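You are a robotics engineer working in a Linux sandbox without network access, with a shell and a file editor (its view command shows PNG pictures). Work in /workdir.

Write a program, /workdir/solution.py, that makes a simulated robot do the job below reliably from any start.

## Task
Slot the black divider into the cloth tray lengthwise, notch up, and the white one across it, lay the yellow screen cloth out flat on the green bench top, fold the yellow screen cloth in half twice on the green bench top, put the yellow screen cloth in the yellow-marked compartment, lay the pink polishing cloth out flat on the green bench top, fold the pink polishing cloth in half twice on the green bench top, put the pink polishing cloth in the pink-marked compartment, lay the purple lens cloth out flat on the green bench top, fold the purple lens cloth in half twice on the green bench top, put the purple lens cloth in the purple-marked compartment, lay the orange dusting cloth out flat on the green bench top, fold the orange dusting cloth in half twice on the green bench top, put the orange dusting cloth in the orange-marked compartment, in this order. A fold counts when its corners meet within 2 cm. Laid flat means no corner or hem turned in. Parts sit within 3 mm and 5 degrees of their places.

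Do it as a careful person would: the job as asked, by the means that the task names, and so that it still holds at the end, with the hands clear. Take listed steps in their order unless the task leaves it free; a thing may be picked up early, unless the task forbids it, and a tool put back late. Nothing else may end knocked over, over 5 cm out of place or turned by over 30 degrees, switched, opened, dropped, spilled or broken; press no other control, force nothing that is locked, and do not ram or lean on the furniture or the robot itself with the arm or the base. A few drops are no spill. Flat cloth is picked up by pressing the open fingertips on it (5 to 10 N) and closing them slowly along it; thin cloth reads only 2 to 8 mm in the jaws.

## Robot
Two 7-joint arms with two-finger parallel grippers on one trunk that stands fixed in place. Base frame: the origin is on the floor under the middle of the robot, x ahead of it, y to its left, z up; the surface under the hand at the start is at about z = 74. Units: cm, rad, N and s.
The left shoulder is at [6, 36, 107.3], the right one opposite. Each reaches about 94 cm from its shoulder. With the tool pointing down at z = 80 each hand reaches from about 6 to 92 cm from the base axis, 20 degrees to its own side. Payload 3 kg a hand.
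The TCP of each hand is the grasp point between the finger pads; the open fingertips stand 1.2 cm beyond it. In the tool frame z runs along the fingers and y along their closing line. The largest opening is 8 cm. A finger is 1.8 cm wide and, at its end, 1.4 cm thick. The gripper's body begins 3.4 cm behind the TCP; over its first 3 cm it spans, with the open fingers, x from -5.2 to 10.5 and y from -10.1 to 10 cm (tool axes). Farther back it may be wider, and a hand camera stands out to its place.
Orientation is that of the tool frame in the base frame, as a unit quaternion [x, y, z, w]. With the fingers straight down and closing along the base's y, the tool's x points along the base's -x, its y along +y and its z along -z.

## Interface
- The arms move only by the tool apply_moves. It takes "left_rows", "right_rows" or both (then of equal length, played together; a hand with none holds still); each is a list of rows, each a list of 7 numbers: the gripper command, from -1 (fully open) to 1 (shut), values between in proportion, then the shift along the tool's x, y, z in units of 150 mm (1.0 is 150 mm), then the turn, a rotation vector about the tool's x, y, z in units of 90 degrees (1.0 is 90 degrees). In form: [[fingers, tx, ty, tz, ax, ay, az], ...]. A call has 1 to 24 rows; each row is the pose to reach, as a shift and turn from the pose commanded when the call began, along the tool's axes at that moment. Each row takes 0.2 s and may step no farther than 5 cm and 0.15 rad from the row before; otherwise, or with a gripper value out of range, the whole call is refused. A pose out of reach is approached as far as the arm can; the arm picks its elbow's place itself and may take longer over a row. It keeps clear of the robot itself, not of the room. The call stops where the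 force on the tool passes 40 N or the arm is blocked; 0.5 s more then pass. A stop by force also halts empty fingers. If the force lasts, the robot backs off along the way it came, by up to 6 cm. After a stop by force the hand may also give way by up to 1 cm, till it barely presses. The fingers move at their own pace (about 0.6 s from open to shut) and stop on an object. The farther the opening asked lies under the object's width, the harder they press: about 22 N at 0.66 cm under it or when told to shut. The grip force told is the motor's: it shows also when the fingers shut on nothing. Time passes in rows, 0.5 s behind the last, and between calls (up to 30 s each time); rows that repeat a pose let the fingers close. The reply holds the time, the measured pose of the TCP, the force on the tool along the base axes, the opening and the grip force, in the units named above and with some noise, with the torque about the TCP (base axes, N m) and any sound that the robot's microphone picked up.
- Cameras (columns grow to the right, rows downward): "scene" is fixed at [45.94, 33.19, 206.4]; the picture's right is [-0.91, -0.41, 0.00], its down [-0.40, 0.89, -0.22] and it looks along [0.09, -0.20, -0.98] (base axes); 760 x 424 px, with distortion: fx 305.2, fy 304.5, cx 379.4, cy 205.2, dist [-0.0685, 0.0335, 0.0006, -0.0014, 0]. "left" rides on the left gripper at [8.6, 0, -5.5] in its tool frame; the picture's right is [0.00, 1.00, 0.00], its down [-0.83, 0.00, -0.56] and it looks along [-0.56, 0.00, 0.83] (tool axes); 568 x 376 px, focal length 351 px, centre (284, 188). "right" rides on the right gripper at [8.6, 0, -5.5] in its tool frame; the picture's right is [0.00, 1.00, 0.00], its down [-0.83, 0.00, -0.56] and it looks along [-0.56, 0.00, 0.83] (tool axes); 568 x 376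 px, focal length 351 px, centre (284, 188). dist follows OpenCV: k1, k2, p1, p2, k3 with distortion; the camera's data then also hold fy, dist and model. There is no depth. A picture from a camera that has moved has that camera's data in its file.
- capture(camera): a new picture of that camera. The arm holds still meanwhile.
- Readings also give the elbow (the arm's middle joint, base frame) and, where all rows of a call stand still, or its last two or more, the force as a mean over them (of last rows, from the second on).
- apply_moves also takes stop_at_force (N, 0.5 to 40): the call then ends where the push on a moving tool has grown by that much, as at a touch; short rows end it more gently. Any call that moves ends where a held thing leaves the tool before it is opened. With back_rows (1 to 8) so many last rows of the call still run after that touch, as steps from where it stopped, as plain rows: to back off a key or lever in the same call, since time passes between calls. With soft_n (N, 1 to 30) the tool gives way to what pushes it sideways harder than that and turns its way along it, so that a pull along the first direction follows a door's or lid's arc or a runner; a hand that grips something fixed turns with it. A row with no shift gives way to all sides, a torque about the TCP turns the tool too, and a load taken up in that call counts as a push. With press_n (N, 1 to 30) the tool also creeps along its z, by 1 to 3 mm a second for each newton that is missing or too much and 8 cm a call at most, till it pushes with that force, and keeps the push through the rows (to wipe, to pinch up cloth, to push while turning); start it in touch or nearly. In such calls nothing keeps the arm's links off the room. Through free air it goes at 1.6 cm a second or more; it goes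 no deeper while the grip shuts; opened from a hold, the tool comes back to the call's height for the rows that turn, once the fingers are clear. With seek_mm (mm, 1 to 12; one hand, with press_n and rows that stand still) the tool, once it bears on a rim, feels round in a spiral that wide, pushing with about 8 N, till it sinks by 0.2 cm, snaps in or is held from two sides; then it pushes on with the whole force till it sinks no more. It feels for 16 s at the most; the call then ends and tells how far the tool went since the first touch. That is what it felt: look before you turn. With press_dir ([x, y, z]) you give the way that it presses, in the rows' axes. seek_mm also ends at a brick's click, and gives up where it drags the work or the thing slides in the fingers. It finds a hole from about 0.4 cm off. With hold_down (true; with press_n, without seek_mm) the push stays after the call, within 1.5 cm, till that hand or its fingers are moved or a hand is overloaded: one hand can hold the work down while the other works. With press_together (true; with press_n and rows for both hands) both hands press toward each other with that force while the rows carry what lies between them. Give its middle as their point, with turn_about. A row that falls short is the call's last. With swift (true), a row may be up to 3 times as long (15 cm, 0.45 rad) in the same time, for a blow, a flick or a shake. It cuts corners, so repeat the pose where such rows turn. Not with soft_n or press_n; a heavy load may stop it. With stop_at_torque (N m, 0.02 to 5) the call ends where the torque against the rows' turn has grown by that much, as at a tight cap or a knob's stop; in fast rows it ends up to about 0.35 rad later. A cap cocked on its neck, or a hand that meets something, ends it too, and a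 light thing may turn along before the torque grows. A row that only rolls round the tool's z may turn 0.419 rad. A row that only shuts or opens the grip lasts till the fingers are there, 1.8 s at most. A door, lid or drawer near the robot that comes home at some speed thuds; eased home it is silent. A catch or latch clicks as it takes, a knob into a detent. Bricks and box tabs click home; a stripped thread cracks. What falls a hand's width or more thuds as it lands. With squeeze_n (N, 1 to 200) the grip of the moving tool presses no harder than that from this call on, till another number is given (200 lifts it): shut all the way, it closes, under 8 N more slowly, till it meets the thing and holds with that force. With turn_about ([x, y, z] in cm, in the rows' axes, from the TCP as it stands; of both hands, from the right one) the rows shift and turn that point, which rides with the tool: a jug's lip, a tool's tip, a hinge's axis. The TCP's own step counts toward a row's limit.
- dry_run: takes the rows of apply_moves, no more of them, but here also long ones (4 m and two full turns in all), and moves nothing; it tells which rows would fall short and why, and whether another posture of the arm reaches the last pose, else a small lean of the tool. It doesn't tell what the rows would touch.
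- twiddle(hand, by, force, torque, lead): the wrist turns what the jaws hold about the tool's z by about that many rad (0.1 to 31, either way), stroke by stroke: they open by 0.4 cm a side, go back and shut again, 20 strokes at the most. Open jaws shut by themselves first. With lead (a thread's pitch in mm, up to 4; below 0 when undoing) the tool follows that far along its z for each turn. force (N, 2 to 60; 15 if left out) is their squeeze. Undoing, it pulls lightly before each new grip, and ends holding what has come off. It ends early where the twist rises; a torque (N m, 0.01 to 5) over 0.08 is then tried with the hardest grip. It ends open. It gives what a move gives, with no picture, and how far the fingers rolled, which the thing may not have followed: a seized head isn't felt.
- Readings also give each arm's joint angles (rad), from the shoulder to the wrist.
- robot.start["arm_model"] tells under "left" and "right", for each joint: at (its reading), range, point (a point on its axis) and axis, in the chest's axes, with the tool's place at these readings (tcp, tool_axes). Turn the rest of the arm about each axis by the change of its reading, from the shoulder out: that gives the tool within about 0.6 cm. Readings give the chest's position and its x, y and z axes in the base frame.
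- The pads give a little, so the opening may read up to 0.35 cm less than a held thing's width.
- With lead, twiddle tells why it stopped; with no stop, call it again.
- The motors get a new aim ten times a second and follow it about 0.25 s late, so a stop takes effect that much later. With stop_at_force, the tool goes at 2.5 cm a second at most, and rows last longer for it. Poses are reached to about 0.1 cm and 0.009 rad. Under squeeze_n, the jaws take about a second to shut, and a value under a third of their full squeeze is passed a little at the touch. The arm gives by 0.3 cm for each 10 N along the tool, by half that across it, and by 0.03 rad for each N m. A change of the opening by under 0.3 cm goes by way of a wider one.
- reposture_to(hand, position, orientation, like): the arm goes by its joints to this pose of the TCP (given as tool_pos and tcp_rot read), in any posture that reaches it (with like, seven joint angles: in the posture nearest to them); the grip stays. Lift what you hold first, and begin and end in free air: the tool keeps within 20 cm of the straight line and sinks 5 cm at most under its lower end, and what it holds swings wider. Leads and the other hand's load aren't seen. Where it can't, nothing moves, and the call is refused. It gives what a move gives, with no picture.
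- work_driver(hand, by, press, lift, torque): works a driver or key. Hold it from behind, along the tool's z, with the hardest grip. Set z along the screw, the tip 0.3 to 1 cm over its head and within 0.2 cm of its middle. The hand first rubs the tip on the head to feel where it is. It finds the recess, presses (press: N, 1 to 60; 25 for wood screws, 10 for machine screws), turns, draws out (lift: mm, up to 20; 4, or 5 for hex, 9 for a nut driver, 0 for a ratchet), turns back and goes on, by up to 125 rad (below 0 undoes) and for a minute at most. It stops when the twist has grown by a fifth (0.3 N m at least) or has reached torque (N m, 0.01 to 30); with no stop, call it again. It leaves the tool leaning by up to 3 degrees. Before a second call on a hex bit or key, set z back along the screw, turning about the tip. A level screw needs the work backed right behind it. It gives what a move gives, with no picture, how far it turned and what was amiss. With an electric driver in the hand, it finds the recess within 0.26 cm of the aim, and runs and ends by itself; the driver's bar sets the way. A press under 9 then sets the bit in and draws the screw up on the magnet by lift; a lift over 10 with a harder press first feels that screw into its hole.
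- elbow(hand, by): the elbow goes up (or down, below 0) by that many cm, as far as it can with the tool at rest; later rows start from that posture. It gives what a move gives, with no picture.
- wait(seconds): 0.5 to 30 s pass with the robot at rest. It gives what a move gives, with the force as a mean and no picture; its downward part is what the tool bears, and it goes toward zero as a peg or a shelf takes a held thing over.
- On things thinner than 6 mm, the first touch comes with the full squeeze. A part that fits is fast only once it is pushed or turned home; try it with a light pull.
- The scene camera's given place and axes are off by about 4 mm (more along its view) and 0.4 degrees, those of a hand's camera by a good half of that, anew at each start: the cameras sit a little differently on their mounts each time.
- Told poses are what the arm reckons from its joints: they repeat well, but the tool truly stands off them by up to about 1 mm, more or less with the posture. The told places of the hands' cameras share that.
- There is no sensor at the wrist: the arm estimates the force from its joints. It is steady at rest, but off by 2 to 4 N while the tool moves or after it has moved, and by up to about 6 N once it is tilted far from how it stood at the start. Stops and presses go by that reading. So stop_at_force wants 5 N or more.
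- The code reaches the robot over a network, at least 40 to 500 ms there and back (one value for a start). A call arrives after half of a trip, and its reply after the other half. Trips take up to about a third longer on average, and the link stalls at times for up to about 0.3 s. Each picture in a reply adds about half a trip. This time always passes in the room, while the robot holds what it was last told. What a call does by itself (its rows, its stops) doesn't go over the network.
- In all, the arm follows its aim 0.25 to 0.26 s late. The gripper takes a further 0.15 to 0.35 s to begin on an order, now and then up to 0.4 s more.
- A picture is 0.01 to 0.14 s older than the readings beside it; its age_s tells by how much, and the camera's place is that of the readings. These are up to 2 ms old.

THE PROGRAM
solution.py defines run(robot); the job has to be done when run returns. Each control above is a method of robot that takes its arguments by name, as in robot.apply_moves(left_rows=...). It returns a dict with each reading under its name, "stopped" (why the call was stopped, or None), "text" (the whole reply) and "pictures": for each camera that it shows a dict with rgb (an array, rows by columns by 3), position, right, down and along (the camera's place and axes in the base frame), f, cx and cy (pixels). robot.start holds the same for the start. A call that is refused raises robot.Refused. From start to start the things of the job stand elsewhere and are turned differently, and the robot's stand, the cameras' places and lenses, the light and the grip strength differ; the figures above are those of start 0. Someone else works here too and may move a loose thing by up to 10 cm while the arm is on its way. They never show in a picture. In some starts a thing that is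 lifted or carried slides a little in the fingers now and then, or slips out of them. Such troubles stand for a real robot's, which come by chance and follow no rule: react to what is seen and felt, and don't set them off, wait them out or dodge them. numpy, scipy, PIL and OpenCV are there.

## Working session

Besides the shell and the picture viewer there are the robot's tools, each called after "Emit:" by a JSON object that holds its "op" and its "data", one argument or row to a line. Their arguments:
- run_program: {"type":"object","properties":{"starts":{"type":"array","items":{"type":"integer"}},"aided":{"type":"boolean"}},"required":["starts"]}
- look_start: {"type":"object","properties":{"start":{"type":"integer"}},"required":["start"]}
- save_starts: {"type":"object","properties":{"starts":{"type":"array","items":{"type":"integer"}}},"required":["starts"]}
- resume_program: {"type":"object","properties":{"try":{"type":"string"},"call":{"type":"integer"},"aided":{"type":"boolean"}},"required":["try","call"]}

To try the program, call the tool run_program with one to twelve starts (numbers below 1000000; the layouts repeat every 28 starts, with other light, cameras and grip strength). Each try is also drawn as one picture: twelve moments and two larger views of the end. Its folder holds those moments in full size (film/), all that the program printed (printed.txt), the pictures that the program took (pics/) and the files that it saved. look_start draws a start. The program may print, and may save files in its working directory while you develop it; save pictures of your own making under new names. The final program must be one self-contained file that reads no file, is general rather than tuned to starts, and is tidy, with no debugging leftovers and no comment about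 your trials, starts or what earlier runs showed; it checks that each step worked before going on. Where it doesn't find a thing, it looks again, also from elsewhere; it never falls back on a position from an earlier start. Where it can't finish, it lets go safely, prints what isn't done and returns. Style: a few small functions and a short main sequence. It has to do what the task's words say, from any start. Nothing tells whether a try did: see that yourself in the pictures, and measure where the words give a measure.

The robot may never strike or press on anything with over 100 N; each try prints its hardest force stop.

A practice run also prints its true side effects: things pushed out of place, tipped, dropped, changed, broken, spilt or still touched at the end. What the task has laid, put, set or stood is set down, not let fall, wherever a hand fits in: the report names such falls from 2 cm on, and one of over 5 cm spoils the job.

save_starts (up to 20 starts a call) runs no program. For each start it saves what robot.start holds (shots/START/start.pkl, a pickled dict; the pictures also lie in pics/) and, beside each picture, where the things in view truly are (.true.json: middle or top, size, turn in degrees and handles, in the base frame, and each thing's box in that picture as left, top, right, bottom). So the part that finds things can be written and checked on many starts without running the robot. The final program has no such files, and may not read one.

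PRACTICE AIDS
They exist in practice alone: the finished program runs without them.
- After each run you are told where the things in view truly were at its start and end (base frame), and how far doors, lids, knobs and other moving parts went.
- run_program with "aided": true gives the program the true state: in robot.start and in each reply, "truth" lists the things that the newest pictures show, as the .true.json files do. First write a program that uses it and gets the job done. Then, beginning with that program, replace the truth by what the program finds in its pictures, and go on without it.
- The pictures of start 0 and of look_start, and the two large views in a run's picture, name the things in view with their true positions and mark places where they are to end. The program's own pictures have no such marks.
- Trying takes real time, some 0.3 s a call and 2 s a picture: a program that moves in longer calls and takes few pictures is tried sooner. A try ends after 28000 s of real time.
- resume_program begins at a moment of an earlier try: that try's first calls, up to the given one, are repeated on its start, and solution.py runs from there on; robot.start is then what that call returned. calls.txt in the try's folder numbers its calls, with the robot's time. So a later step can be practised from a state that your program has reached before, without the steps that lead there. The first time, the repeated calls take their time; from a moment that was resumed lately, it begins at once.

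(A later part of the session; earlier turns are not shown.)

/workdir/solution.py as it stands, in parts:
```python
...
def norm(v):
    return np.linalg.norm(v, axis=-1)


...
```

```bash
cd /workdir; cp solution.py dev/final_133.py; ls runs/133_start400 | head; cat > /tmp/m.py <<'EOF'
import numpy as np, itertools
D={400:[[[42.3,-27.6,74.5],[40.7,-27.0,74.9],[41.2,-26.8,75.1],[41.0,-27.6,74.5]],[[58.7,-27.1,74.5],[59.6,-26.8,74.8],[59.8,-26.7,75.0],[58.2,-26.2,75.3]],[[42.5,-43.5,74.9],[41.0,-42.9,75.1],[40.9,-42.6,75.4],[41.0,-43.7,74.5]],[[60.0,-43.5,74.7],[58.5,-43.9,74.5],[58.7,-42.6,75.7],[59.0,-43.1,74.7]]],
401:[[[40.6,-17.1,75.2],[40.7,-17.8,74.5],[41.0,-17.0,74.7],[40.6,-17.4,75.1]],[[58.5,-17.5,74.6],[58.3,-16.9,74.6],[58.9,-17.0,75.2],[58.0,-17.3,76.2]],[[40.5,-32.8,75.6],[40.9,-33.1,75.1],[41.4,-33.1,74.7],[40.4,-33.7,74.5]],[[58.9,-33.3,74.7],[58.1,-33.8,74.5],[58.3,-33.1,75.9],[58.8,-33.6,74.8]]],
402:[[[40.1,-11.5,75.4],[41.4,-12.3,74.7],[41.1,-11.6,74.7],[40.9,-12.6,74.5]]],
403:[[[42.4,-17.1,74.7],[41.1,-17.4,74.5],[39.8,-16.3,75.2],[39.7,-16.9,75.0]],[[59.5,-17.6,74.9],[58.9,-17.5,75.0],[58.9,-17.2,74.5],[59.4,-17.1,74.8]],[[41.6,-33.2,75.7],[41.1,-33.8,74.5],[42.1,-33.3,74.6],[41.8,-33.5,75.0]]],
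404:[[[40.6,-17.4,75.6],[41.1,-17.8,75.2],[41.6,-17.9,75.1],[41.1,-18.4,74.6]],[[57.8,-17.0,75.4],[57.8,-17.5,74.8],[59.2,-17.9,74.5],[57.8,-18.1,74.5]],[[41.9,-34.3,75.0],[40.0,-33.5,75.0],[40.0,-32.9,75.1],[41.0,-34.3,74.5]],[[57.8,-33.3,75.0],[58.4,-33.8,74.9],[58.9,-33.7,74.8],[58.2,-34.3,74.5]]],
405:[[[40.3,-17.7,74.9],[40.1,-17.9,76.0],[41.1,-18.2,74.5],[41.7,-18.2,74.8]],[[58.2,-16.8,75.6],[59.2,-17.5,74.8],[59.9,-17.3,74.5],[58.4,-17.5,74.5]],[[41.2,-34.5,75.1],[41.7,-33.8,75.0],[41.6,-34.2,74.7],[40.9,-34.3,75.2]],[[59.3,-33.9,74.7],[57.4,-33.3,75.0],[57.2,-32.9,75.0],[57.7,-34.3,74.5]]],
406:[[[41.3,-13.1,75.4],[40.6,-13.6,76.3],[41.4,-13.1,74.6],[41.4,-13.1,75.3]],[[58.0,-12.3,75.5],[58.5,-13.3,74.5],[59.8,-13.3,74.6],[58.8,-13.2,75.3]],[[41.5,-29.4,75.1],[40.4,-29.0,75.0],[39.8,-28.4,75.2],[40.0,-29.7,74.5]],[[59.7,-29.3,75.2],[58.4,-28.7,75.4],[58.5,-28.5,75.6],[58.4,-29.3,74.6]]],
407:[[[40.7,-12.0,75.5],[40.6,-12.1,75.2],[41.1,-12.1,74.9],[40.4,-12.7,74.7]],[[58.3,-12.4,74.5],[58.5,-12.7,75.4],[59.0,-12.9,74.9],[58.3,-11.7,74.7]],[[40.0,-28.1,75.4],[39.6,-28.6,75.1],[41.0,-28.7,75.0],[40.1,-29.4,74.7]],[[55.9,-28.2,75.3],[56.5,-28.6,75.1],[58.0,-29.1,74.9],[57.7,-29.7,74.5]]],
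408:[[[40.8,-27.4,75.7],[41.0,-27.5,75.2],[41.9,-27.6,75.1],[41.6,-28.1,74.5]],[[59.0,-28.5,74.8],[58.2,-27.8,75.0],[59.2,-28.5,74.5],[59.1,-28.0,74.6]],[[41.1,-43.3,75.0],[41.6,-44.2,75.2],[42.5,-44.1,75.0],[41.6,-44.5,74.6]],[[57.8,-43.0,75.3],[58.8,-44.2,74.5],[59.8,-43.7,74.6],[58.3,-43.4,75.2]]],
409:[[[41.8,-16.5,75.2],[40.4,-16.8,76.4],[40.1,-17.3,74.5],[40.6,-16.9,74.6]]],
410:[[[42.3,-17.9,75.2],[40.9,-18.1,76.5],[41.1,-17.7,74.8],[41.6,-17.5,74.9]],[[59.1,-17.8,75.0],[58.6,-18.1,75.1],[58.7,-17.7,74.5],[58.8,-17.2,74.7]]],
411:[[[40.4,-16.4,75.6],[41.0,-17.7,74.5],[41.8,-17.1,75.2],[41.8,-17.2,75.3]],[[59.8,-17.1,75.0],[58.5,-16.6,75.2],[58.3,-17.0,74.5],[59.2,-16.9,74.9]]]}
for k,v in D.items():
    print(k,[round(max(np.linalg.norm(np.subtract(a,b)) for a,b in itertools.combinations(c,2)),2) for c in v])
EOF
python3 /tmp/m.py; grep -n "cling" -B22 -A8 solution.py | head -90; sed -n 1,45p solution.py
```

```text
calls.txt
film
film.png
pics
printed.txt
solution.py
400 [np.float64(1.75), np.float64(1.7), np.float64(1.9), np.float64(1.87)]
401 [np.float64(0.99), np.float64(1.69), np.float64(1.42), np.float64(1.58)]
402 [np.float64(1.68)]
403 [np.float64(2.77), np.float64(0.82), np.float64(1.43)]
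404 [np.float64(1.5), np.float64(1.89), np.float64(2.36), np.float64(1.19)]
405 [np.float64(2.02), np.float64(2.09), np.float64(0.96), np.float64(2.35)]
406 [np.float64(1.94), np.float64(2.25), np.float64(1.97), np.float64(1.5)]
407 [np.float64(1.1), np.float64(1.4), np.float64(1.48), np.float64(2.48)]
408 [np.float64(1.6), np.float64(1.32), np.float64(1.61), np.float64(2.23)]
409 [np.float64(2.0)]
410 [np.float64(1.92), np.float64(1.0)]
411 [np.float64(1.81), np.float64(1.58)]
833-VIEW_DISTANCE = 34
834-VIEW_TURNS = (-68, -23, 22, 67)
835-
836-
837-def approach_yaw(hand):
838-    return -102 * SIDE[hand]
839-
840-
841-def hanging_mask(picture, colour):
842-    """A hanging cloth, without things of its colour on the bench behind it."""
843-    mask = tint_mask(picture, colour, against_grey=True)
844-    pixels = np.argwhere(mask)
845-    mask[tuple(pixels[unit(rays(picture, pixels[:, ::-1]))[:, 2] < -0.11].T)] = 0
846-    return cv2.drawContours(np.zeros_like(mask), sorted(contours(mask), key=cv2.contourArea)[-1:], -1, 1, -1)
847-
848-
849-def hanging_alone(picture, colour):
850-    """The mask of a cloth that has to hang there by itself."""
851-    mask = hanging_mask(picture, colour)
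852-    if mask.sum() < 1500:
853-        raise Mishap("no cloth hangs from the hand")
854-    if any((hanging_mask(picture, other) & tint_mask(picture, other) > mask).sum() > 1500 for other in COLOURS if other != colour):
855:        raise Mishap("two cloths cling together")
856-    return mask
857-
858-
859-def beside(picture, mask, points):
860-    """How far points show outside a mask: once with height counting much, once hardly."""
861-    pixels = project(picture, points).T[::-1]
862-    return np.array([map_coordinates(distance_transform_edt(mask == 0, sampling=(weight, 1)), pixels, order=0, cval=999)
863-                     for weight in (4, 0.15)]) * VIEW_DISTANCE / picture["f"]
"""Slot two dividers into a tray, then lay out, fold and stow four cloths.

Lengths are in cm and angles in degrees, in the robot's base frame.
"""
import re
import time
from contextlib import suppress

import cv2
import numpy as np
from scipy.ndimage import distance_transform_edt, map_coordinates
from scipy.optimize import least_squares
from scipy.spatial.transform import Rotation

SIDE = {"left": 1, "right": -1}
OTHER = {"left": "right", "right": "left"}
SHOULDER = {"left": np.array([6.0, 36.0]), "right": np.array([6.0, -36.0])}
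CAMERA_PLACE = np.array([8.6, 0.0, -5.5])
CAMERA_AXIS = np.array([-0.56, 0.0, 0.83])
BENCH_Z = 74.0
TOUCH_Z = BENCH_Z + 1.2
TRAY_FLOOR_Z = BENCH_Z + 0.4
TRAY_RIM_Z = BENCH_Z + 4.0
COLOURS = ("yellow", "pink", "purple", "orange")
PATIENCE = 9000  # seconds after which no step is begun again


class Mishap(Exception):
    """A step did not go as planned."""


# Besides a Mishap, what the geometry raises when a picture shows too little of a thing.
TROUBLES = (Mishap, ArithmeticError, LookupError, ValueError, cv2.error)


# ---------------------------------------------------------------- geometry

def norm(v):
    return np.linalg.norm(v, axis=-1)


def unit(v):
    return v / np.maximum(norm(v), 1e-9)[..., None]
```

View /workdir/runs/133_start401/film.png

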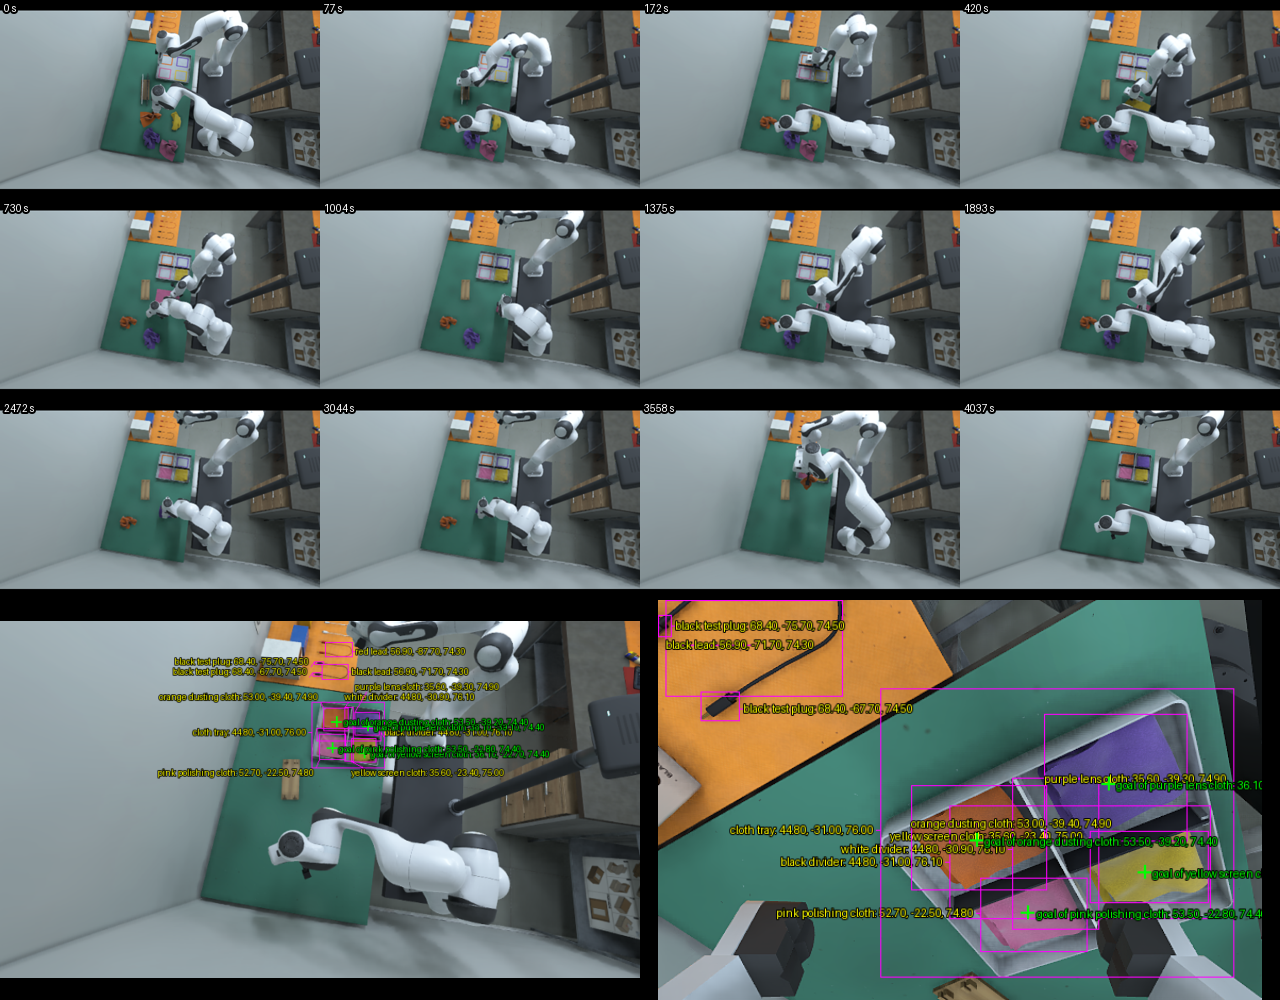

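View /workdir/runs/133_start411/film.png

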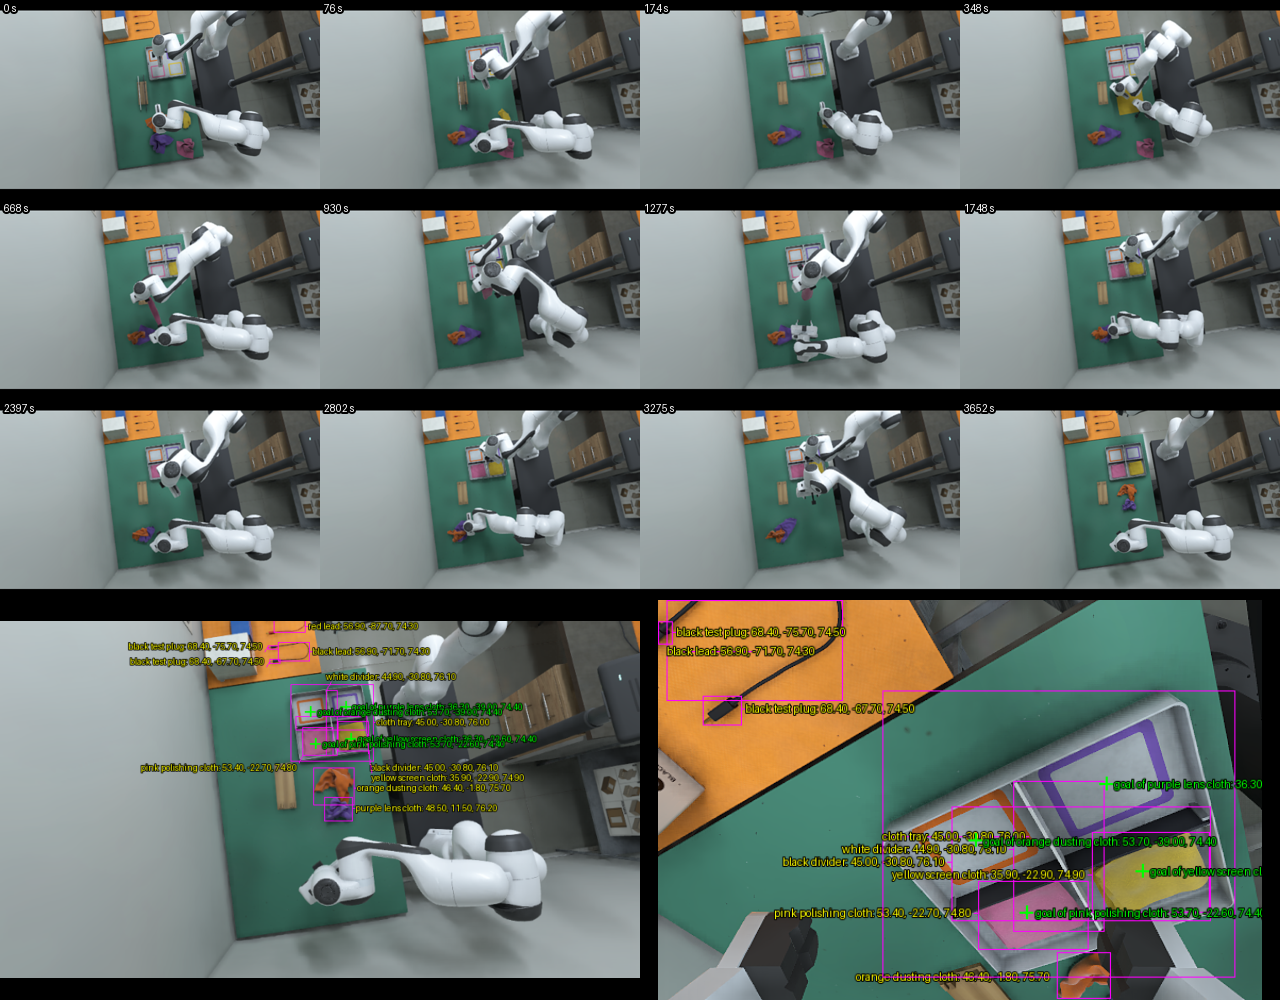

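```bash
cd /workdir; sed -i 's/^PATIENCE = 9000 /PATIENCE = 25000 /' src/1_core.py; python3 dev/final.py | grep -v "^unused "; diff runs/133_start400/solution.py solution.py; python3 -m py_compile solution.py && echo compiled; timeout 60 python3 /tmp/t2.py 2>&1 | tail -1; grep -c "not in the fingers" runs/133_start4*/printed.txt | tr '\n' ' '; echo; grep -c "no cloth hangs" runs/133_start4*/printed.txt | tr '\n' ' '; echo; grep -n "truth\|pickle\|imwrite\|open(\|#dbg" solution.py
```

```text
1385 lines, widest 137
25c25
< PATIENCE = 9000  # seconds after which no step is begun again
---
> PATIENCE = 25000  # seconds after which no step is begun again
compiled
200.4
runs/133_start400/printed.txt:0 runs/133_start401/printed.txt:0 runs/133_start402/printed.txt:0 runs/133_start403/printed.txt:0 runs/133_start404/printed.txt:0 runs/133_start405/printed.txt:1 runs/133_start406/printed.txt:1 runs/133_start407/printed.txt:3 runs/133_start408/printed.txt:0 runs/133_start409/printed.txt:0 runs/133_start410/printed.txt:1 runs/133_start411/printed.txt:1 
runs/133_start400/printed.txt:0 runs/133_start401/printed.txt:1 runs/133_start402/printed.txt:13 runs/133_start403/printed.txt:0 runs/133_start404/printed.txt:0 runs/133_start405/printed.txt:0 runs/133_start406/printed.txt:0 runs/133_start407/printed.txt:0 runs/133_start408/printed.txt:0 runs/133_start409/printed.txt:0 runs/133_start410/printed.txt:0 runs/133_start411/printed.txt:7 
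```

View /workdir/runs/133_start400/film.png

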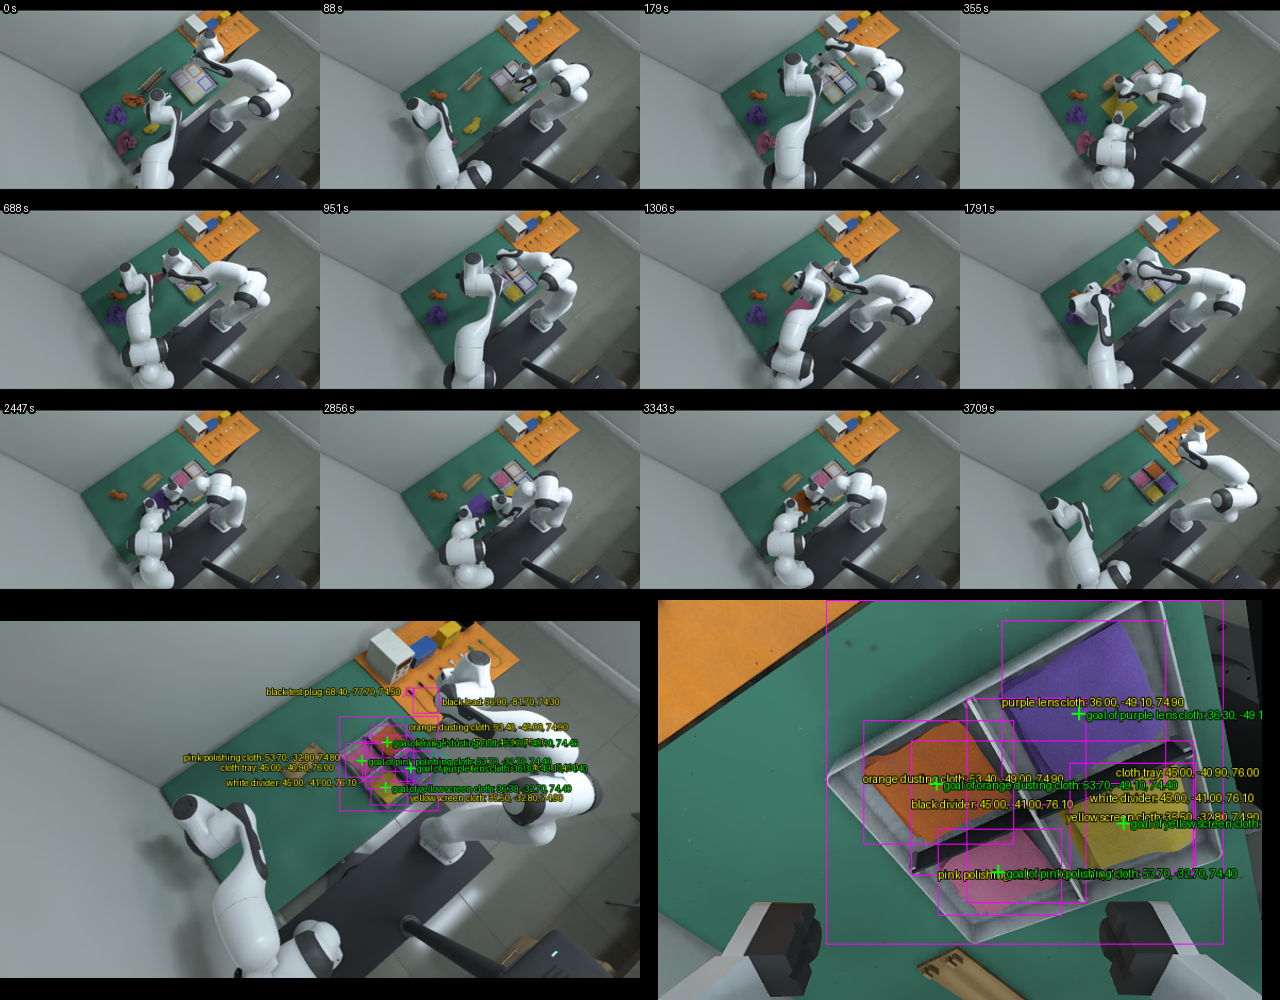

